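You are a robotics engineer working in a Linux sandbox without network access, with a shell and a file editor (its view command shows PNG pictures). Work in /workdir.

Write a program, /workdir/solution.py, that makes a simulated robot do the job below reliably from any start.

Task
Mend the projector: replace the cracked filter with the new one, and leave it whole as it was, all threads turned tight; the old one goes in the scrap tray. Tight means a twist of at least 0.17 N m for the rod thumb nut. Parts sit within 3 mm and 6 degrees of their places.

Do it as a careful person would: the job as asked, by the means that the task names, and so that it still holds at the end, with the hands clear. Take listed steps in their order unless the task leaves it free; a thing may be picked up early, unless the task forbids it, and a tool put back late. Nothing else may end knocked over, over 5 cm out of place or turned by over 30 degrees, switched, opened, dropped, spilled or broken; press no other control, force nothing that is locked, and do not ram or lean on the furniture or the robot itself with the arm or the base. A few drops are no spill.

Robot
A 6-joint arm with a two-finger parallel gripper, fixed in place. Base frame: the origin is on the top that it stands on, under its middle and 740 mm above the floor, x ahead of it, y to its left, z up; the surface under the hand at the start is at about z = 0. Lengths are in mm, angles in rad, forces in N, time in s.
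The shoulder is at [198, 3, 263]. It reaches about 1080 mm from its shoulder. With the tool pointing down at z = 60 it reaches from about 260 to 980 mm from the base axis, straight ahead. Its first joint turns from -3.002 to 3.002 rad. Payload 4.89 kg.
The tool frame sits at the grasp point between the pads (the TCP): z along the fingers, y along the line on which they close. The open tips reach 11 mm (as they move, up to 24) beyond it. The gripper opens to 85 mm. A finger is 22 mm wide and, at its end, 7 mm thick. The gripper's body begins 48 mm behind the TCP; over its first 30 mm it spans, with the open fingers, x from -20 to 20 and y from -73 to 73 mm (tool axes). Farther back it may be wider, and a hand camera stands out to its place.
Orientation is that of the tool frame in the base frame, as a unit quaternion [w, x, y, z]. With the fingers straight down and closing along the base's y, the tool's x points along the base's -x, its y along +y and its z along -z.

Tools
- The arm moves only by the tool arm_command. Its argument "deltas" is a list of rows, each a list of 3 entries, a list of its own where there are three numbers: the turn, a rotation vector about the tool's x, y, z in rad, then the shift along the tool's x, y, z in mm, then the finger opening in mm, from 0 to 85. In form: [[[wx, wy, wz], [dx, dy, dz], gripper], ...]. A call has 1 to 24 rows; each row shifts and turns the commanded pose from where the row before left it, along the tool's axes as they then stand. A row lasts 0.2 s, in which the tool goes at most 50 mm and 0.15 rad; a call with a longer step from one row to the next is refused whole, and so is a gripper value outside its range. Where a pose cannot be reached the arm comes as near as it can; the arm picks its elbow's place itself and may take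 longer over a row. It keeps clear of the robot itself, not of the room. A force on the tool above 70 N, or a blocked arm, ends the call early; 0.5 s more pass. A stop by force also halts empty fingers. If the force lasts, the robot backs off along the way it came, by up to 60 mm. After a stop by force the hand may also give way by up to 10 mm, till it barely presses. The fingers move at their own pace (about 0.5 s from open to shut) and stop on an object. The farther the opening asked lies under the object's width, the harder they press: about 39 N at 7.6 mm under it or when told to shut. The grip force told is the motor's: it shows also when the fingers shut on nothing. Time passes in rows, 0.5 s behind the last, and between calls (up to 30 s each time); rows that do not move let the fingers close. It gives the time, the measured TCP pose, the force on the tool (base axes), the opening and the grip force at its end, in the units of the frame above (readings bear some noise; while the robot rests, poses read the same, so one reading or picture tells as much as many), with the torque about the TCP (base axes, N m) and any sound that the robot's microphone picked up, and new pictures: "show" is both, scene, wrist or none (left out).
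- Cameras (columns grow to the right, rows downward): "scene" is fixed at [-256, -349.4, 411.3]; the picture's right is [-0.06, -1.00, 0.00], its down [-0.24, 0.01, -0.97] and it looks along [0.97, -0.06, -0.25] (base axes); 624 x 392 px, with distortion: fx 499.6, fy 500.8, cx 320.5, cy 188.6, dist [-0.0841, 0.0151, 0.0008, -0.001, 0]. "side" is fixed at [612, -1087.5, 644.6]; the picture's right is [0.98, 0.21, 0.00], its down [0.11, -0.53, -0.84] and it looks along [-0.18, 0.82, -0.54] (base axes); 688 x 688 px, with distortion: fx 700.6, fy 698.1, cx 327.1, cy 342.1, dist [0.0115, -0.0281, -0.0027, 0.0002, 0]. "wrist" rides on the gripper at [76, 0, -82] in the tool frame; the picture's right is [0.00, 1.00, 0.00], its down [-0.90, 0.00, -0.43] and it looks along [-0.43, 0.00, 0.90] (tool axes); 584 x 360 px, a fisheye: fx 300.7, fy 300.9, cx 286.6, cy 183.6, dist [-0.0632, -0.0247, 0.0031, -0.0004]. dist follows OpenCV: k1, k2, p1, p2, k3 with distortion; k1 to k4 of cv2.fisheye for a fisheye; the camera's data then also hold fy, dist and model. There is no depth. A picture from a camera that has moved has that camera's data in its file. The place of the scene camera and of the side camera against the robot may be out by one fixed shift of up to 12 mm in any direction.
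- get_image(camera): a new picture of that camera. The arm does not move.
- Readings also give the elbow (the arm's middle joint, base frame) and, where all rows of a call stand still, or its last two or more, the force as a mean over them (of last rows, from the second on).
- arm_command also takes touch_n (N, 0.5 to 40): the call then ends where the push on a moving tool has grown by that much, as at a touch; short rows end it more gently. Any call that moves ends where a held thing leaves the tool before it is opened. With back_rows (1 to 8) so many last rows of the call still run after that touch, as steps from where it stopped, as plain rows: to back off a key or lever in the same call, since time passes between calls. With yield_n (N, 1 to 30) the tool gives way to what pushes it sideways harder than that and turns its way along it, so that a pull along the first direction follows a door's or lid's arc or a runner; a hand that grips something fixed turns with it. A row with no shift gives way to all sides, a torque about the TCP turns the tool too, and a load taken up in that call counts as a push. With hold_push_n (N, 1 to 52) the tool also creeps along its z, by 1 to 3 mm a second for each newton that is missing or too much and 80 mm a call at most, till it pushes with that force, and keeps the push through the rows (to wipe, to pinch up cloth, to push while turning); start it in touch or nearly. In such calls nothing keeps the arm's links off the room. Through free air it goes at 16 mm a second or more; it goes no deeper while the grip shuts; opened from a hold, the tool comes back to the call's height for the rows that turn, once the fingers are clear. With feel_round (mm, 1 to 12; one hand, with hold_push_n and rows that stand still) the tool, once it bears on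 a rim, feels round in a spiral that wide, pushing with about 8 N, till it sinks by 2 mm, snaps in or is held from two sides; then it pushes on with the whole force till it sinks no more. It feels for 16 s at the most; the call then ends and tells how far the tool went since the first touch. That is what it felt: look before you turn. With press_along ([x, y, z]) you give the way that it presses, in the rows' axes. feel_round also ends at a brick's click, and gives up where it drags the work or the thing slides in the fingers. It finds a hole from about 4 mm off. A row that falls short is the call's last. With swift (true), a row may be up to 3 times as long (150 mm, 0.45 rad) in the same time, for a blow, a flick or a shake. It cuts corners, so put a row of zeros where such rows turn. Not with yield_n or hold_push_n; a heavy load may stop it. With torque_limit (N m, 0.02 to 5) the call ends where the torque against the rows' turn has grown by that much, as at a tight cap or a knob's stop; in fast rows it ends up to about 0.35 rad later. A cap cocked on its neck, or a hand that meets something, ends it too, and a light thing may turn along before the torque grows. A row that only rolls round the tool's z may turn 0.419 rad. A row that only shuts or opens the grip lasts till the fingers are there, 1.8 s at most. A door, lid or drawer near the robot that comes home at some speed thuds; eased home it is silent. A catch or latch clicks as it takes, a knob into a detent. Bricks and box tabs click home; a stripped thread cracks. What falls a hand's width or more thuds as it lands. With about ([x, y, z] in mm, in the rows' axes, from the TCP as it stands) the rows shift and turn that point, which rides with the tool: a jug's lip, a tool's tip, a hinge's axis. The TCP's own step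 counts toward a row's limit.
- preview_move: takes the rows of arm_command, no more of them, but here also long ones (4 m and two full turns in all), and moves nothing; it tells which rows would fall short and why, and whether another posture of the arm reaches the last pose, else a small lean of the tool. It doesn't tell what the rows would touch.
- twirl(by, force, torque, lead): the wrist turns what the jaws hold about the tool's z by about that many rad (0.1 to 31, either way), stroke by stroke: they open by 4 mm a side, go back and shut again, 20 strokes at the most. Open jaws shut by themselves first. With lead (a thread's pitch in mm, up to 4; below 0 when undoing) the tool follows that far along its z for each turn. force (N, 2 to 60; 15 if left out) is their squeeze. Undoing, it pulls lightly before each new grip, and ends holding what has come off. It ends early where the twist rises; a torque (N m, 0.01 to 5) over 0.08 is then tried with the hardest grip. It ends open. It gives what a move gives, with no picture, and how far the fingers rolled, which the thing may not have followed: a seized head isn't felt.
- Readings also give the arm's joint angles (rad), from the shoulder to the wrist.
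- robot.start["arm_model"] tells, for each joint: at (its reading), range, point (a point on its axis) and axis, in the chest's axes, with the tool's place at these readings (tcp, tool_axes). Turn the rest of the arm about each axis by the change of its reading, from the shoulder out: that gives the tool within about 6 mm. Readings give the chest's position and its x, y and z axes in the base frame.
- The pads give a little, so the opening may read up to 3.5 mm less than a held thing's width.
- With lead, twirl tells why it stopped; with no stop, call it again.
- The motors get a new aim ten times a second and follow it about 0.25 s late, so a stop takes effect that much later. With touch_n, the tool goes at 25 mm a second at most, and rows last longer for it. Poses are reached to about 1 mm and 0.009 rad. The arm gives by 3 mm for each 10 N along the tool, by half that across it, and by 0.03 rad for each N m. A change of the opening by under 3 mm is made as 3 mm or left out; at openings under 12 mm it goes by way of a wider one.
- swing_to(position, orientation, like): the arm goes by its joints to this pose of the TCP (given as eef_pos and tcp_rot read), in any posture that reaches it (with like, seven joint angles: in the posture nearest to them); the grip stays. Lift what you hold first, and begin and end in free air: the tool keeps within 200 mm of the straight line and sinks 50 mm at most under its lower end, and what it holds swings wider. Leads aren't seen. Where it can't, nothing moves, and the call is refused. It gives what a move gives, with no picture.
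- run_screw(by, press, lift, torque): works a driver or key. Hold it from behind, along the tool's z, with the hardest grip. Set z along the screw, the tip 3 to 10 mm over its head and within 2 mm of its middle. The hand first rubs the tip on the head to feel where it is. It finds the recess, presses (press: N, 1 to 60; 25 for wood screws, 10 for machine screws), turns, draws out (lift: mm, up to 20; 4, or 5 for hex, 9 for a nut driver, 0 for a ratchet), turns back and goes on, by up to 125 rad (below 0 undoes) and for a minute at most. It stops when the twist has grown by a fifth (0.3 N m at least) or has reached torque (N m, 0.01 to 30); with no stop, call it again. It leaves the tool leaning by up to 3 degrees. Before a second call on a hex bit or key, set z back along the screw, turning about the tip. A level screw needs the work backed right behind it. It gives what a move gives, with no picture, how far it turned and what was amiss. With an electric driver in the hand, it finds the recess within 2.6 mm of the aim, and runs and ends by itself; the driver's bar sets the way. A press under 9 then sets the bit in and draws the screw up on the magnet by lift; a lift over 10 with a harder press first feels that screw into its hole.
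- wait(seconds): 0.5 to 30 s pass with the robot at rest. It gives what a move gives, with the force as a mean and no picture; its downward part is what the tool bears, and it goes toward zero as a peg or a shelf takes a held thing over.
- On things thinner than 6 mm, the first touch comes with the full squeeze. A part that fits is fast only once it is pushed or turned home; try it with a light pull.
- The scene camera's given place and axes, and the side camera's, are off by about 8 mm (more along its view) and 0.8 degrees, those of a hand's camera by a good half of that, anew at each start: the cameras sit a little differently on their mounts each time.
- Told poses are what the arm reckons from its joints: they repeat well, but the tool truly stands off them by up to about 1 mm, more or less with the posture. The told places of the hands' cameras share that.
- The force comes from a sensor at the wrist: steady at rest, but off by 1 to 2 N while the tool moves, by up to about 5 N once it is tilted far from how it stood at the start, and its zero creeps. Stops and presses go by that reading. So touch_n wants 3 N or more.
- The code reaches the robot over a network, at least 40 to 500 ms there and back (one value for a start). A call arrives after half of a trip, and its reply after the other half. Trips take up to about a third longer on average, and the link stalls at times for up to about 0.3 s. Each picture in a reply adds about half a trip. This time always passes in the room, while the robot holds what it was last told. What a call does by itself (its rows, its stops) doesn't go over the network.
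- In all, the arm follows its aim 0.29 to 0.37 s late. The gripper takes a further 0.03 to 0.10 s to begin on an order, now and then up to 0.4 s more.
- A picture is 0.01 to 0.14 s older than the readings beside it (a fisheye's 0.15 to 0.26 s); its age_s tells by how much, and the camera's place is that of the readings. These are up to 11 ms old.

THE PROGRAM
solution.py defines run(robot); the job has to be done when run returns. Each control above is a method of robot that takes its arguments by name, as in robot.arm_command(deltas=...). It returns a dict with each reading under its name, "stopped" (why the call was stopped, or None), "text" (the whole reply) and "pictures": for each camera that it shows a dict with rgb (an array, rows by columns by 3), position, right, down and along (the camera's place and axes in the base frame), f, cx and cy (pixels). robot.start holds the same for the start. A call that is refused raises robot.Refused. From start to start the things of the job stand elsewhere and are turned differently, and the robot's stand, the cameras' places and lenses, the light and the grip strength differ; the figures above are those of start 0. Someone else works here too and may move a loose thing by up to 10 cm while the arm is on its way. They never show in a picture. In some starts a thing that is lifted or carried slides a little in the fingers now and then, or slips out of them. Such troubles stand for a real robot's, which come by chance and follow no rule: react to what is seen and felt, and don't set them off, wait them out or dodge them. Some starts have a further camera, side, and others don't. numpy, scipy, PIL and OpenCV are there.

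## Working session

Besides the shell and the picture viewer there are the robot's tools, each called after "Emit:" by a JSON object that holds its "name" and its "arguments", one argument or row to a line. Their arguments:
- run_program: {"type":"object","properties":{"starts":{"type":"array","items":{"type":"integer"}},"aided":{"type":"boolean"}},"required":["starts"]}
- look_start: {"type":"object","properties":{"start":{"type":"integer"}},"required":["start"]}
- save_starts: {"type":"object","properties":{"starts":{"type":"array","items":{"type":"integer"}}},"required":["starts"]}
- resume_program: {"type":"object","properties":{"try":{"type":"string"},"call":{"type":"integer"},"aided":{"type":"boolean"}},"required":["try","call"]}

Start 0 reads:
clock: 0.0
eef_pos: [206.0, -521.5, 396.9]
tcp_rot: [0.0, 0.0, 1.0, -0.001]
wrist_force: [0.0, 0.0, 0.0]
moment: [0.0, 0.0, 0.0]
grip_width: 85.2
finger_force: 0.0
joint angles: [-1.545, 0.087, 0.0, 1.606, 1.695, 1.571, -1.546]
elbow: [66.1, -36.0, 686.2]
chest position: [-1.4, 1.6, 263.1]
chest axes: [[1.0, 0.0, 0.0], [0.0, 1.0, 0.0], [0.0, 0.0, 1.0]]
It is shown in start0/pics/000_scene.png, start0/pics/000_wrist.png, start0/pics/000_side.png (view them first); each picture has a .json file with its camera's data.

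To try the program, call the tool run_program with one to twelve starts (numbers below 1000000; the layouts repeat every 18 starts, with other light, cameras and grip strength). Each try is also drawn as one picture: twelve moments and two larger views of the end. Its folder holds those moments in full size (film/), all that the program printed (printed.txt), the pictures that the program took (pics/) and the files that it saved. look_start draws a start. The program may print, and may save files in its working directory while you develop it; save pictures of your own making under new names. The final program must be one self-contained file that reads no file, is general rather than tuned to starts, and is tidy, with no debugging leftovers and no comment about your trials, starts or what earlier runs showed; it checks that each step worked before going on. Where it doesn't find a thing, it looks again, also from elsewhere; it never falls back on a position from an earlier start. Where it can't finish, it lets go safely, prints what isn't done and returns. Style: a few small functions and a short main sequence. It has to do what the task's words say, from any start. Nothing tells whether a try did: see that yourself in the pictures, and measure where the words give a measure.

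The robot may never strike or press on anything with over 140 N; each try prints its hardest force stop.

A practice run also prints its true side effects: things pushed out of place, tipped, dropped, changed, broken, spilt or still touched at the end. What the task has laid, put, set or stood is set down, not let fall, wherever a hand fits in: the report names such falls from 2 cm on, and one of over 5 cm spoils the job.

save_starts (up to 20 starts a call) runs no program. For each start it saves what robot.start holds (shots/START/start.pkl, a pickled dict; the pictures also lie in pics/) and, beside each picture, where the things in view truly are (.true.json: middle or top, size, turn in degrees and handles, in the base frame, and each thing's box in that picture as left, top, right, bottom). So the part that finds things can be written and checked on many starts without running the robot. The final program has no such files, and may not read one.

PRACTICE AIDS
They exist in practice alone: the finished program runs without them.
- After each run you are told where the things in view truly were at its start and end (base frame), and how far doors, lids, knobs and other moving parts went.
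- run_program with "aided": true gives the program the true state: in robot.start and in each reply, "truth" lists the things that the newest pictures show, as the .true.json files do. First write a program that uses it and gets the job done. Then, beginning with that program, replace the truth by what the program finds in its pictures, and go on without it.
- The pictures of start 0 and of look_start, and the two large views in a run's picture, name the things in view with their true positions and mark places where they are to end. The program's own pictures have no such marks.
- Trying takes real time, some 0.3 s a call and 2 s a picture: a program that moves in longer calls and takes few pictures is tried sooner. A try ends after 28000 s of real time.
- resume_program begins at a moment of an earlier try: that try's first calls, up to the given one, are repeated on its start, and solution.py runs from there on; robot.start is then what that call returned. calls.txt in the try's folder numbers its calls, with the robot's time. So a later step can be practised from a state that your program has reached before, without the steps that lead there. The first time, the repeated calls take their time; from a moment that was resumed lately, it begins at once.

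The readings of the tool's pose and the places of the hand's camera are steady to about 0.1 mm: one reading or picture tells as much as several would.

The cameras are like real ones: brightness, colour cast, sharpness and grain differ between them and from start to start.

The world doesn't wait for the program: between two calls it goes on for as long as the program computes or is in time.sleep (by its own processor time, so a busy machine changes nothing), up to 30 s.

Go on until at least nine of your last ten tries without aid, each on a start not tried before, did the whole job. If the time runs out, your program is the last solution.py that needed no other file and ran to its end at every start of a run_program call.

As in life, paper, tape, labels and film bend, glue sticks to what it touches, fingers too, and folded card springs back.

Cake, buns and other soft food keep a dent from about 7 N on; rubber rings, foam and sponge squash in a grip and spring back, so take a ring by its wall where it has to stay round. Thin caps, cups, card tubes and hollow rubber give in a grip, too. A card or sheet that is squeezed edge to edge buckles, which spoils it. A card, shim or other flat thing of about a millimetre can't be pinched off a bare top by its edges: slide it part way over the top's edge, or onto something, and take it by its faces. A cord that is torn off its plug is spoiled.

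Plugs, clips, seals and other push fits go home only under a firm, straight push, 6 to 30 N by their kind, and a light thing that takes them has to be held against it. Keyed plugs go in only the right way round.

```bash
cd /workdir; ls -laR . | head -50; cat start0/pics/*.json
```

```text
.:
total 16
drwxr-xr-x  4 agent agent 4096 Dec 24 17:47 .
drwxr-xr-x 22 root  root  4096 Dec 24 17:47 ..
drwxr-xr-x  2 agent agent 4096 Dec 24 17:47 pics
drwxr-xr-x  3 agent agent 4096 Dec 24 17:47 start0

./pics:
total 8
drwxr-xr-x 2 agent agent 4096 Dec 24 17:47 .
drwxr-xr-x 4 agent agent 4096 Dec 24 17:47 ..

./start0:
total 12
drwxr-xr-x 3 agent agent 4096 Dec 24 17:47 .
drwxr-xr-x 4 agent agent 4096 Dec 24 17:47 ..
drwxr-xr-x 2 agent agent 4096 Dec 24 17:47 pics

./start0/pics:
total 1292
drwxr-xr-x 2 agent agent   4096 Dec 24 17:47 .
drwxr-xr-x 3 agent agent   4096 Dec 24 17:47 ..
-rw-r--r-- 1 agent agent    274 Jan  1  1970 000_scene.json
-rw-r--r-- 1 agent agent 308325 Jan  1  1970 000_scene.png
-rw-r--r-- 1 agent agent    273 Jan  1  1970 000_side.json
-rw-r--r-- 1 agent agent 693695 Jan  1  1970 000_side.png
-rw-r--r-- 1 agent agent    272 Jan  1  1970 000_wrist.json
-rw-r--r-- 1 agent agent 292835 Jan  1  1970 000_wrist.png
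{"position": [-256.0, -349.4, 411.3], "right": [-0.061, -0.9981, 0.0], "down": [-0.2448, 0.015, -0.9695], "along": [0.9677, -0.0592, -0.2452], "f": 499.6, "cx": 320.5, "cy": 188.6, "fy": 500.8, "dist": [-0.0841, 0.0151, 0.0008, -0.001, 0], "model": "radial", "age_s": 0.116}{"position": [612.0, -1087.5, 644.6], "right": [0.9776, 0.2105, 0.0], "down": [0.114, -0.5294, -0.8407], "along": [-0.177, 0.8218, -0.5416], "f": 700.6, "cx": 327.1, "cy": 342.1, "fy": 698.1, "dist": [0.0115, -0.0281, -0.0027, 0.0002, 0], "model": "radial", "age_s": 0.099}{"position": [129.3, -521.0, 479.1], "right": [-0.0015, 1.0, -0.0003], "down": [0.9033, 0.0015, 0.4289], "along": [0.4289, 0.0004, -0.9034], "f": 300.7, "cx": 286.6, "cy": 183.6, "fy": 300.9, "dist": [-0.0632, -0.0247, 0.0031, -0.0004], "model": "fisheye", "age_s": 0.195}
```

View /workdir/start0/pics/000_scene.png

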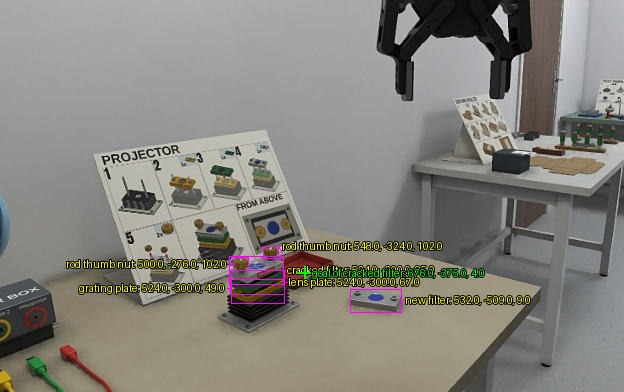

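View /workdir/start0/pics/000_wrist.png

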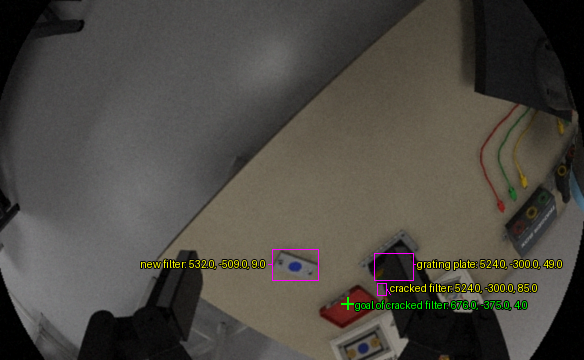

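View /workdir/start0/pics/000_side.png

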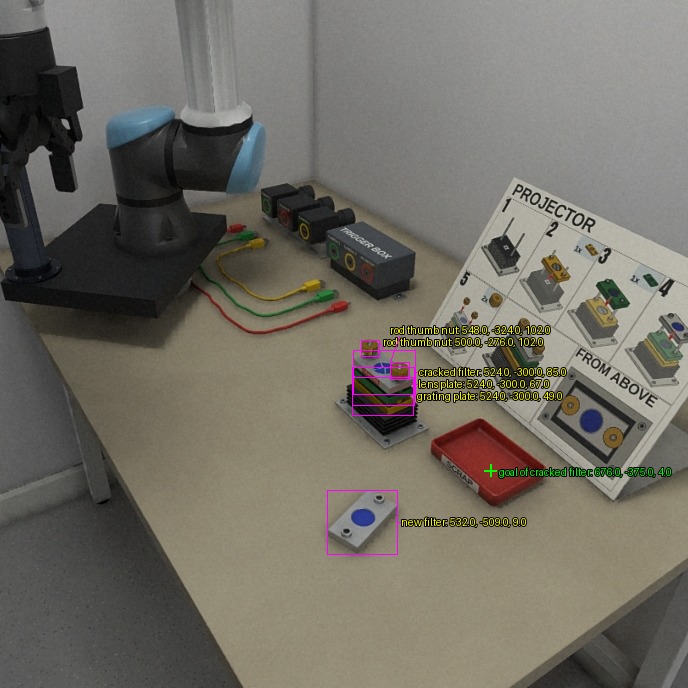

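Emit:
{"name": "save_starts", "arguments": {
  "starts": [0,1,2,3,4,5,6,7,8,9,10,11,12,13,14,15,16,17]
}}

```text
shots/0: start.pkl, pics/000_scene.true.json, pics/000_wrist.true.json, pics/000_side.true.json
shots/1: start.pkl, pics/000_scene.true.json, pics/000_wrist.true.json, pics/000_side.true.json
shots/2: start.pkl, pics/000_scene.true.json, pics/000_wrist.true.json, pics/000_side.true.json
shots/3: start.pkl, pics/000_scene.true.json, pics/000_wrist.true.json, pics/000_side.true.json
shots/4: start.pkl, pics/000_scene.true.json, pics/000_wrist.true.json, pics/000_side.true.json
shots/5: start.pkl, pics/000_scene.true.json, pics/000_wrist.true.json, pics/000_side.true.json
shots/6: start.pkl, pics/000_scene.true.json, pics/000_wrist.true.json, pics/000_side.true.json
shots/7: start.pkl, pics/000_scene.true.json, pics/000_wrist.true.json, pics/000_side.true.json
shots/8: start.pkl, pics/000_scene.true.json, pics/000_wrist.true.json, pics/000_side.true.json
shots/9: start.pkl, pics/000_scene.true.json, pics/000_wrist.true.json, pics/000_side.true.json
shots/10: start.pkl, pics/000_scene.true.json, pics/000_wrist.true.json, pics/000_side.true.json
shots/11: start.pkl, pics/000_scene.true.json, pics/000_wrist.true.json, pics/000_side.true.json
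shots/12: start.pkl, pics/000_scene.true.json, pics/000_wrist.true.json, pics/000_side.true.json
shots/13: start.pkl, pics/000_scene.true.json, pics/000_wrist.true.json, pics/000_side.true.json
shots/14: start.pkl, pics/000_scene.true.json, pics/000_wrist.true.json, pics/000_side.true.json
shots/15: start.pkl, pics/000_scene.true.json, pics/000_wrist.true.json, pics/000_side.true.json
shots/16: start.pkl, pics/000_scene.true.json, pics/000_wrist.true.json, pics/000_side.true.json
shots/17: start.pkl, pics/000_scene.true.json, pics/000_wrist.true.json, pics/000_side.true.json
```

```bash
cd /workdir; ls -R shots | head -60; nproc; free -g; python3 -c "import cv2,scipy,numpy,sys;print(cv2.__version__,scipy.__version__,numpy.__version__,sys.version)"; pip list 2>/dev/null
```

```text
shots:
0
1
10
11
12
13
14
15
16
17
2
3
4
5
6
7
8
9

shots/0:
pics
start.pkl

shots/0/pics:
000_scene.json
000_scene.png
000_scene.true.json
000_side.json
000_side.png
000_side.true.json
000_wrist.json
000_wrist.png
000_wrist.true.json

shots/1:
pics
start.pkl

shots/1/pics:
000_scene.json
000_scene.png
000_scene.true.json
000_side.json
000_side.png
000_side.true.json
000_wrist.json
000_wrist.png
000_wrist.true.json

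shots/10:
pics
start.pkl

shots/10/pics:
000_scene.json
000_scene.png
000_scene.true.json
000_side.json
000_side.png
2
               total        used        free      shared  buff/cache   available
Mem:               3           0           3           0           0           3
Swap:              0           0           0
4.12.0 1.16.1 2.3.5 3.13.15 (main, Aug  5 2026, 12:25:43) [GCC 15.3.0]
```

```bash
cd /workdir; cat shots/0/pics/000_side.true.json; echo; python3 -c "
import pickle,json
import numpy as np
s=pickle.load(open('shots/0/start.pkl','rb'))
for k,v in s.items():
    if k=='pictures':
        for c,p in v.items(): print(c,{a:(b if a!='rgb' else b.shape) for a,b in p.items()})
    else: print(k,v)
for i in range(18):
    s=pickle.load(open(f'shots/{i}/start.pkl','rb'))
    print('----',i,s['eef_pos'],s['tcp_rot'],s['joint_angles'] if 'joint_angles' in s else '')
    for c,p in s['pictures'].items(): print('   ',c,p['rgb'].shape,p['position'],p['along'],p['f'],p.get('model'))
    seen={}
    for c in s['pictures']:
        t=json.load(open(f'shots/{i}/pics/000_{c}.true.json'))
        print(c,type(t))
        break
"

```

```text
{"time_s": 0.0, "things": [{"name": "grating plate", "centre": [524.0, -300.0, 49.0], "size": [84.0, 44.0, 18.0], "yaw": -45.0, "tilt": 0, "foot_top_z": [40.0, 58.0], "box": [352, 377, 413, 415]}, {"name": "lens plate", "centre": [524.0, -300.0, 67.0], "size": [84.0, 44.0, 18.0], "yaw": -45.0, "tilt": 0, "foot_top_z": [58.0, 76.0], "box": [352, 367, 414, 405]}, {"name": "new filter", "centre": [532.0, -509.0, 9.0], "size": [84.0, 44.0, 18.0], "yaw": 64.0, "tilt": 0, "foot_top_z": [0.0, 18.0], "box": [327, 490, 397, 554]}, {"name": "rod thumb nut", "centre": [500.0, -276.0, 102.0], "size": [25.0, 25.0, 15.0], "yaw": -45.0, "tilt": 0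, "foot_top_z": [94.0, 109.0], "box": [361, 340, 379, 356]}, {"name": "rod thumb nut", "centre": [548.0, -324.0, 102.0], "size": [25.0, 25.0, 15.0], "yaw": -45.0, "tilt": 0, "foot_top_z": [94.0, 109.0], "box": [390, 362, 409, 379]}, {"name": "cracked filter", "centre": [524.0, -300.0, 85.0], "size": [84.0, 44.0, 18.0], "yaw": -45.0, "tilt": 0, "foot_top_z": [76.0, 94.0], "box": [353, 350, 415, 394]}, {"name": "scrap tray", "top": [676.0, -375.0, 4.0], "size": [119.0, 89.0], "yaw": -45.0}]}
stopped None
text clock: 0.0
eef_pos: [206.0, -521.5, 396.9]
tcp_rot: [0.0, 0.0, 1.0, -0.001]
wrist_force: [0.0, 0.0, 0.0]
moment: [0.0, 0.0, 0.0]
grip_width: 85.2
finger_force: 0.0
joint angles: [-1.545, 0.087, 0.0, 1.606, 1.695, 1.571, -1.546]
elbow: [66.1, -36.0, 686.2]
chest position: [-1.4, 1.6, 263.1]
chest axes: [[1.0, 0.0, 0.0], [0.0, 1.0, 0.0], [0.0, 0.0, 1.0]]
clock 0.0
eef_pos [206.0, -521.5, 396.9]
tcp_rot [0.0, 0.0, 1.0, -0.001]
wrist_force [0.0, 0.0, 0.0]
moment [0.0, 0.0, 0.0]
grip_width 85.2
finger_force 0.0
joint angles [-1.545, 0.087, 0.0, 1.606, 1.695, 1.571, -1.546]
elbow [66.1, -36.0, 686.2]
chest position [-1.4, 1.6, 263.1]
chest axes [[1.0, 0.0, 0.0], [0.0, 1.0, 0.0], [0.0, 0.0, 1.0]]
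scene {'position': array([-256. , -349.4,  411.3]), 'right': array([-0.061 , -0.9981,  0.    ]), 'down': array([-0.2448,  0.015 , -0.9695]), 'along': array([ 0.9677, -0.0592, -0.2452]), 'f': 499.6, 'cx': 320.5, 'cy': 188.6, 'fy': 500.8, 'dist': array([-0.0841,  0.0151,  0.0008, -0.001 ,  0.    ]), 'model': 'radial', 'age_s': 0.116, 'rgb': (392, 624, 3)}
wrist {'position': array([ 129.3, -521. ,  479.1]), 'right': array([-1.5e-03,  1.0e+00, -3.0e-04]), 'down': array([0.9033, 0.0015, 0.4289]), 'along': array([ 4.289e-01,  4.000e-04, -9.034e-01]), 'f': 300.7, 'cx': 286.6, 'cy': 183.6, 'fy': 300.9, 'dist': array([-0.0632, -0.0247,  0.0031, -0.0004]), 'model': 'fisheye', 'age_s': 0.195, 'rgb': (360, 584, 3)}
side {'position': array([  612. , -1087.5,   644.6]), 'right': array([0.9776, 0.2105, 0.    ]), 'down': array([ 0.114 , -0.5294, -0.8407]), 'along': array([-0.177 ,  0.8218, -0.5416]), 'f': 700.6, 'cx': 327.1, 'cy': 342.1, 'fy': 698.1, 'dist': array([ 0.0115, -0.0281, -0.0027,  0.0002,  0.    ]), 'model': 'radial', 'age_s': 0.099, 'rgb': (688, 688, 3)}
arm_model {'at': [-1.54497, 0.08762, 0.0, 1.60518, 1.69419, 1.57132, -1.54584], 'range': [[-2.96706, 2.96706], [-1.65806, 1.95477], [0.0, 0.0], [0.03491, 2.86234], [-1.15192, 4.76475], [-2.96706, 2.96706], [-3.05433, 3.05433]], 'point': [[60.0, 0.0, 0.0], [198.0, 3.6, 0.0], [198.0, 3.6, 0.0], [68.0, -37.0, 423.4], [78.0, -426.0, 375.6], [205.0, -422.7, 375.6], [207.5, -522.8, 275.8]], 'axis': [[0.0, 0.0, 1.0], [0.9997, 0.0259, 0.0], [0.0, 0.0, 0.0], [0.9997, 0.0259, 0.0], [-0.9997, -0.0259, 0.0], [-0.0259, 0.9997, -0.0012], [-0.0005, -0.0013, -1.0]], 'slides': [False, False, False, False, False, False, False], 'tcp': [207.5, -523.0, 133.7], 'tool_axes': [[-1.0, -0.0008, 0.0005], [-0.0008, 1.0, -0.0013], [-0.0005, -0.0013, -1.0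]]}
---- 0 [206.0, -521.5, 396.9] [0.0, 0.0, 1.0, -0.001] 
    scene (392, 624, 3) [-256.  -349.4  411.3] [ 0.9677 -0.0592 -0.2452] 499.6 radial
    wrist (360, 584, 3) [ 129.3 -521.   479.1] [ 4.289e-01  4.000e-04 -9.034e-01] 300.7 fisheye
    side (688, 688, 3) [  612.  -1087.5   644.6] [-0.177   0.8218 -0.5416] 700.6 radial
scene <class 'dict'>
---- 1 [349.1, -267.0, 319.8] [0.0, 0.0, 1.0, 0.001] 
    scene (392, 624, 3) [ 500.  -820.6  457.2] [-0.089   0.9272 -0.3638] 478.8 radial
    wrist (360, 584, 3) [ 272.4 -267.3  402.7] [ 4.281e-01  9.000e-04 -9.038e-01] 300.7 fisheye
    side (688, 688, 3) [ 948.1 -252.8  741.5] [-0.6308  0.2114 -0.7466] 822.8 radial
scene <class 'dict'>
---- 2 [553.2, 89.9, 391.5] [0.0, 0.0, 1.0, 0.0] 
    scene (392, 624, 3) [1106.1 -624.1  343.4] [-0.5943  0.7743 -0.2174] 491.3 radial
    wrist (360, 584, 3) [476.5  89.5 473.8] [ 4.299e-01  6.000e-04 -9.028e-01] 300.7 fisheye
    side (688, 688, 3) [ 25.4 -92.9 580.7] [ 0.8456  0.1001 -0.5244] 789.2 radial
scene <class 'dict'>
---- 3 [545.6, 332.6, 321.6] [0.001, 0.0, 1.0, 0.0] 
    scene (392, 624, 3) [ 868.1 -269.   459. ] [-0.6849  0.6259 -0.3729] 464.1 radial
    wrist (360, 584, 3) [468.6 332.8 404.3] [ 0.4315  0.0012 -0.9021] 300.7 fisheye
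    side (688, 688, 3) [1165.4   23.   932.1] [-0.7206  0.1518 -0.6766] 956.6 radial
scene <class 'dict'>
---- 4 [464.4, 163.7, 329.1] [0.0, 0.0, 1.0, 0.001] 
    scene (392, 624, 3) [  910.6 -1155.4   551.6] [-0.3753  0.8664 -0.3294] 499.6 radial
    wrist (360, 584, 3) [387.6 163.9 411.9] [ 4.297e-01  9.000e-04 -9.030e-01] 300.7 fisheye
    side (688, 688, 3) [ 708.  -594.8  819.3] [-0.3191  0.5504 -0.7715] 778.9 radial
scene <class 'dict'>
---- 5 [429.3, -172.0, 372.0] [0.0, 0.0, 1.0, -0.001] 
    scene (392, 624, 3) [ -119.5 -1333.8   477.7] [ 0.2887  0.9192 -0.2679] 499.6 radial
    wrist (360, 584, 3) [ 352.5 -171.6  454.8] [ 4.308e-01 -5.000e-04 -9.024e-01] 300.7 fisheye
    side (688, 688, 3) [-188.6  172.   622.9] [ 0.5177 -0.6637 -0.5399] 720.3 radial
scene <class 'dict'>
---- 6 [474.4, 0.8, 387.2] [0.0, -0.001, 1.0, 0.0] 
    scene (392, 624, 3) [  598.  -1424.5   460.2] [-0.0595  0.9704 -0.2342] 499.6 radial
    wrist (360, 584, 3) [397.6   1.  470.2] [ 4.301e-01  2.000e-04 -9.028e-01] 300.7 fisheye
    side (688, 688, 3) [-482.2 -357.   807.2] [ 0.8646  0.0748 -0.4969] 956.6 radial
scene <class 'dict'>
---- 7 [281.3, 485.5, 367.3] [0.0, 0.001, 1.0, 0.0] 
    scene (392, 624, 3) [1304.2 -272.2  539.2] [-0.7102  0.5462 -0.4441] 447.6 radial
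    wrist (360, 584, 3) [204.7 486.  449.9] [ 0.4301 -0.0014 -0.9028] 300.7 fisheye
    side (688, 688, 3) [ 212.8 -346.3  802.3] [ 0.5557  0.4975 -0.6661] 868.0 radial
scene <class 'dict'>
---- 8 [255.8, -432.8, 371.4] [0.0, 0.0, 1.0, 0.0] 
    scene (392, 624, 3) [ 781.7 -998.9  321.2] [-0.3474  0.9256 -0.1503] 499.6 radial
    wrist (360, 584, 3) [ 179.3 -432.6  454. ] [ 0.4288  0.0016 -0.9034] 300.7 fisheye
    side (688, 688, 3) [-205.2 -250.1  589. ] [ 0.8804 -0.0195 -0.4738] 862.7 radial
scene <class 'dict'>
---- 9 [13.7, -593.9, 330.5] [0.0, 0.0, 1.0, 0.0] 
    scene (392, 624, 3) [ -417.5 -1248.7   504.2] [ 0.5619  0.7743 -0.291 ] 499.6 radial
    wrist (360, 584, 3) [ -63.5 -593.7  413.2] [ 0.4314 -0.0018 -0.9021] 300.7 fisheye
    side (688, 688, 3) [555.7  21.7 752.5] [-0.4219 -0.5022 -0.7549] 720.6 radial
scene <class 'dict'>
---- 10 [-49.6, -558.1, 366.4] [0.0, 0.0, 1.0, 0.001] 
    scene (392, 624, 3) [ -217.9 -1175.9   418.5] [ 0.3491  0.8893 -0.2955] 499.6 radial
    wrist (360, 584, 3) [-126.1 -558.2  449.2] [ 0.4297  0.0012 -0.9029] 300.7 fisheye
    side (688, 688, 3) [ 392.4 -790.2  821.5] [-0.3434  0.4292 -0.8354] 759.8 radial
scene <class 'dict'>
---- 11 [435.6, -177.7, 318.6] [-0.001, -0.001, 1.0, 0.0] 
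    scene (392, 624, 3) [-311.7 -873.5  343.6] [ 0.6649  0.7217 -0.1927] 499.6 radial
    wrist (360, 584, 3) [ 359.2 -177.8  401.5] [ 0.4294  0.0016 -0.9031] 300.7 fisheye
    side (688, 688, 3) [ -238.2 -1031.2   941.1] [ 0.3935  0.6449 -0.6552] 956.6 radial
scene <class 'dict'>
---- 12 [85.2, -477.5, 340.0] [0.0, 0.0, 1.0, -0.001] 
    scene (392, 624, 3) [ -339.8 -1607.    493.7] [ 0.4708  0.8394 -0.2715] 499.6 radial
    wrist (360, 584, 3) [   8.3 -476.9  422.6] [ 0.4308  0.0016 -0.9024] 300.7 fisheye
    side (688, 688, 3) [ -112.9 -1119.6   751. ] [ 0.3804  0.6075 -0.6973] 918.9 radial
scene <class 'dict'>
---- 13 [461.3, -195.4, 298.2] [0.0, 0.001, 1.0, 0.0] 
    scene (392, 624, 3) [ 132.1 -528.4  428.5] [ 0.7122  0.618  -0.3329] 499.6 radial
    wrist (360, 584, 3) [ 384.4 -194.7  381. ] [ 4.296e-01 -3.000e-04 -9.030e-01] 300.7 fisheye
    side (688, 688, 3) [1226.9 -243.3  726.7] [-0.6818  0.313  -0.6612] 767.3 radial
scene <class 'dict'>
---- 14 [450.6, 100.2, 387.8] [0.0, 0.0, 1.0, 0.0] 
    scene (392, 624, 3) [ 414.7 -896.8  318.7] [-0.0386  0.9821 -0.1845] 500.2 radial
    wrist (360, 584, 3) [373.9 100.3 470.3] [ 4.303e-01  3.000e-04 -9.028e-01] 300.7 fisheye
    side (688, 688, 3) [  507.4 -1000.9   900.3] [-0.1072  0.7612 -0.6396] 956.6 radial
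scene <class 'dict'>
---- 15 [376.6, -326.8, 364.6] [0.001, 0.0, 1.0, -0.001] 
    scene (392, 624, 3) [ 205.4 -850.   506.5] [ 0.1477  0.8835 -0.4445] 453.4 radial
    wrist (360, 584, 3) [ 299.6 -326.6  447.2] [ 4.318e-01 -9.000e-04 -9.020e-01] 300.7 fisheye
    side (688, 688, 3) [ 810.3 -578.5  642.9] [-0.5939  0.5104 -0.6219] 869.7 radial
scene <class 'dict'>
---- 16 [381.5, -205.7, 356.1] [0.0, 0.001, 1.0, 0.0] 
    scene (392, 624, 3) [ 648.2 -955.6  423.4] [-0.1843  0.9277 -0.3246] 472.7 radial
    wrist (360, 584, 3) [ 304.7 -205.   438.9] [ 4.305e-01  9.000e-04 -9.025e-01] 300.7 fisheye
    side (688, 688, 3) [-412.6  -84.5  780.9] [ 0.8241 -0.1308 -0.5511] 956.6 radial
scene <class 'dict'>
---- 17 [361.2, 324.4, 379.3] [0.0, -0.001, 1.0, 0.001] 
    scene (392, 624, 3) [1471.4 -108.8  414.8] [-0.9211  0.2354 -0.31  ] 478.8 radial
    wrist (360, 584, 3) [283.9 323.5 461.9] [ 0.4332  0.0039 -0.9013] 300.7 fisheye
    side (688, 688, 3) [1413.9 -353.  1038.5] [-0.6318  0.3751 -0.6784] 956.6 radial
scene <class 'dict'>
```

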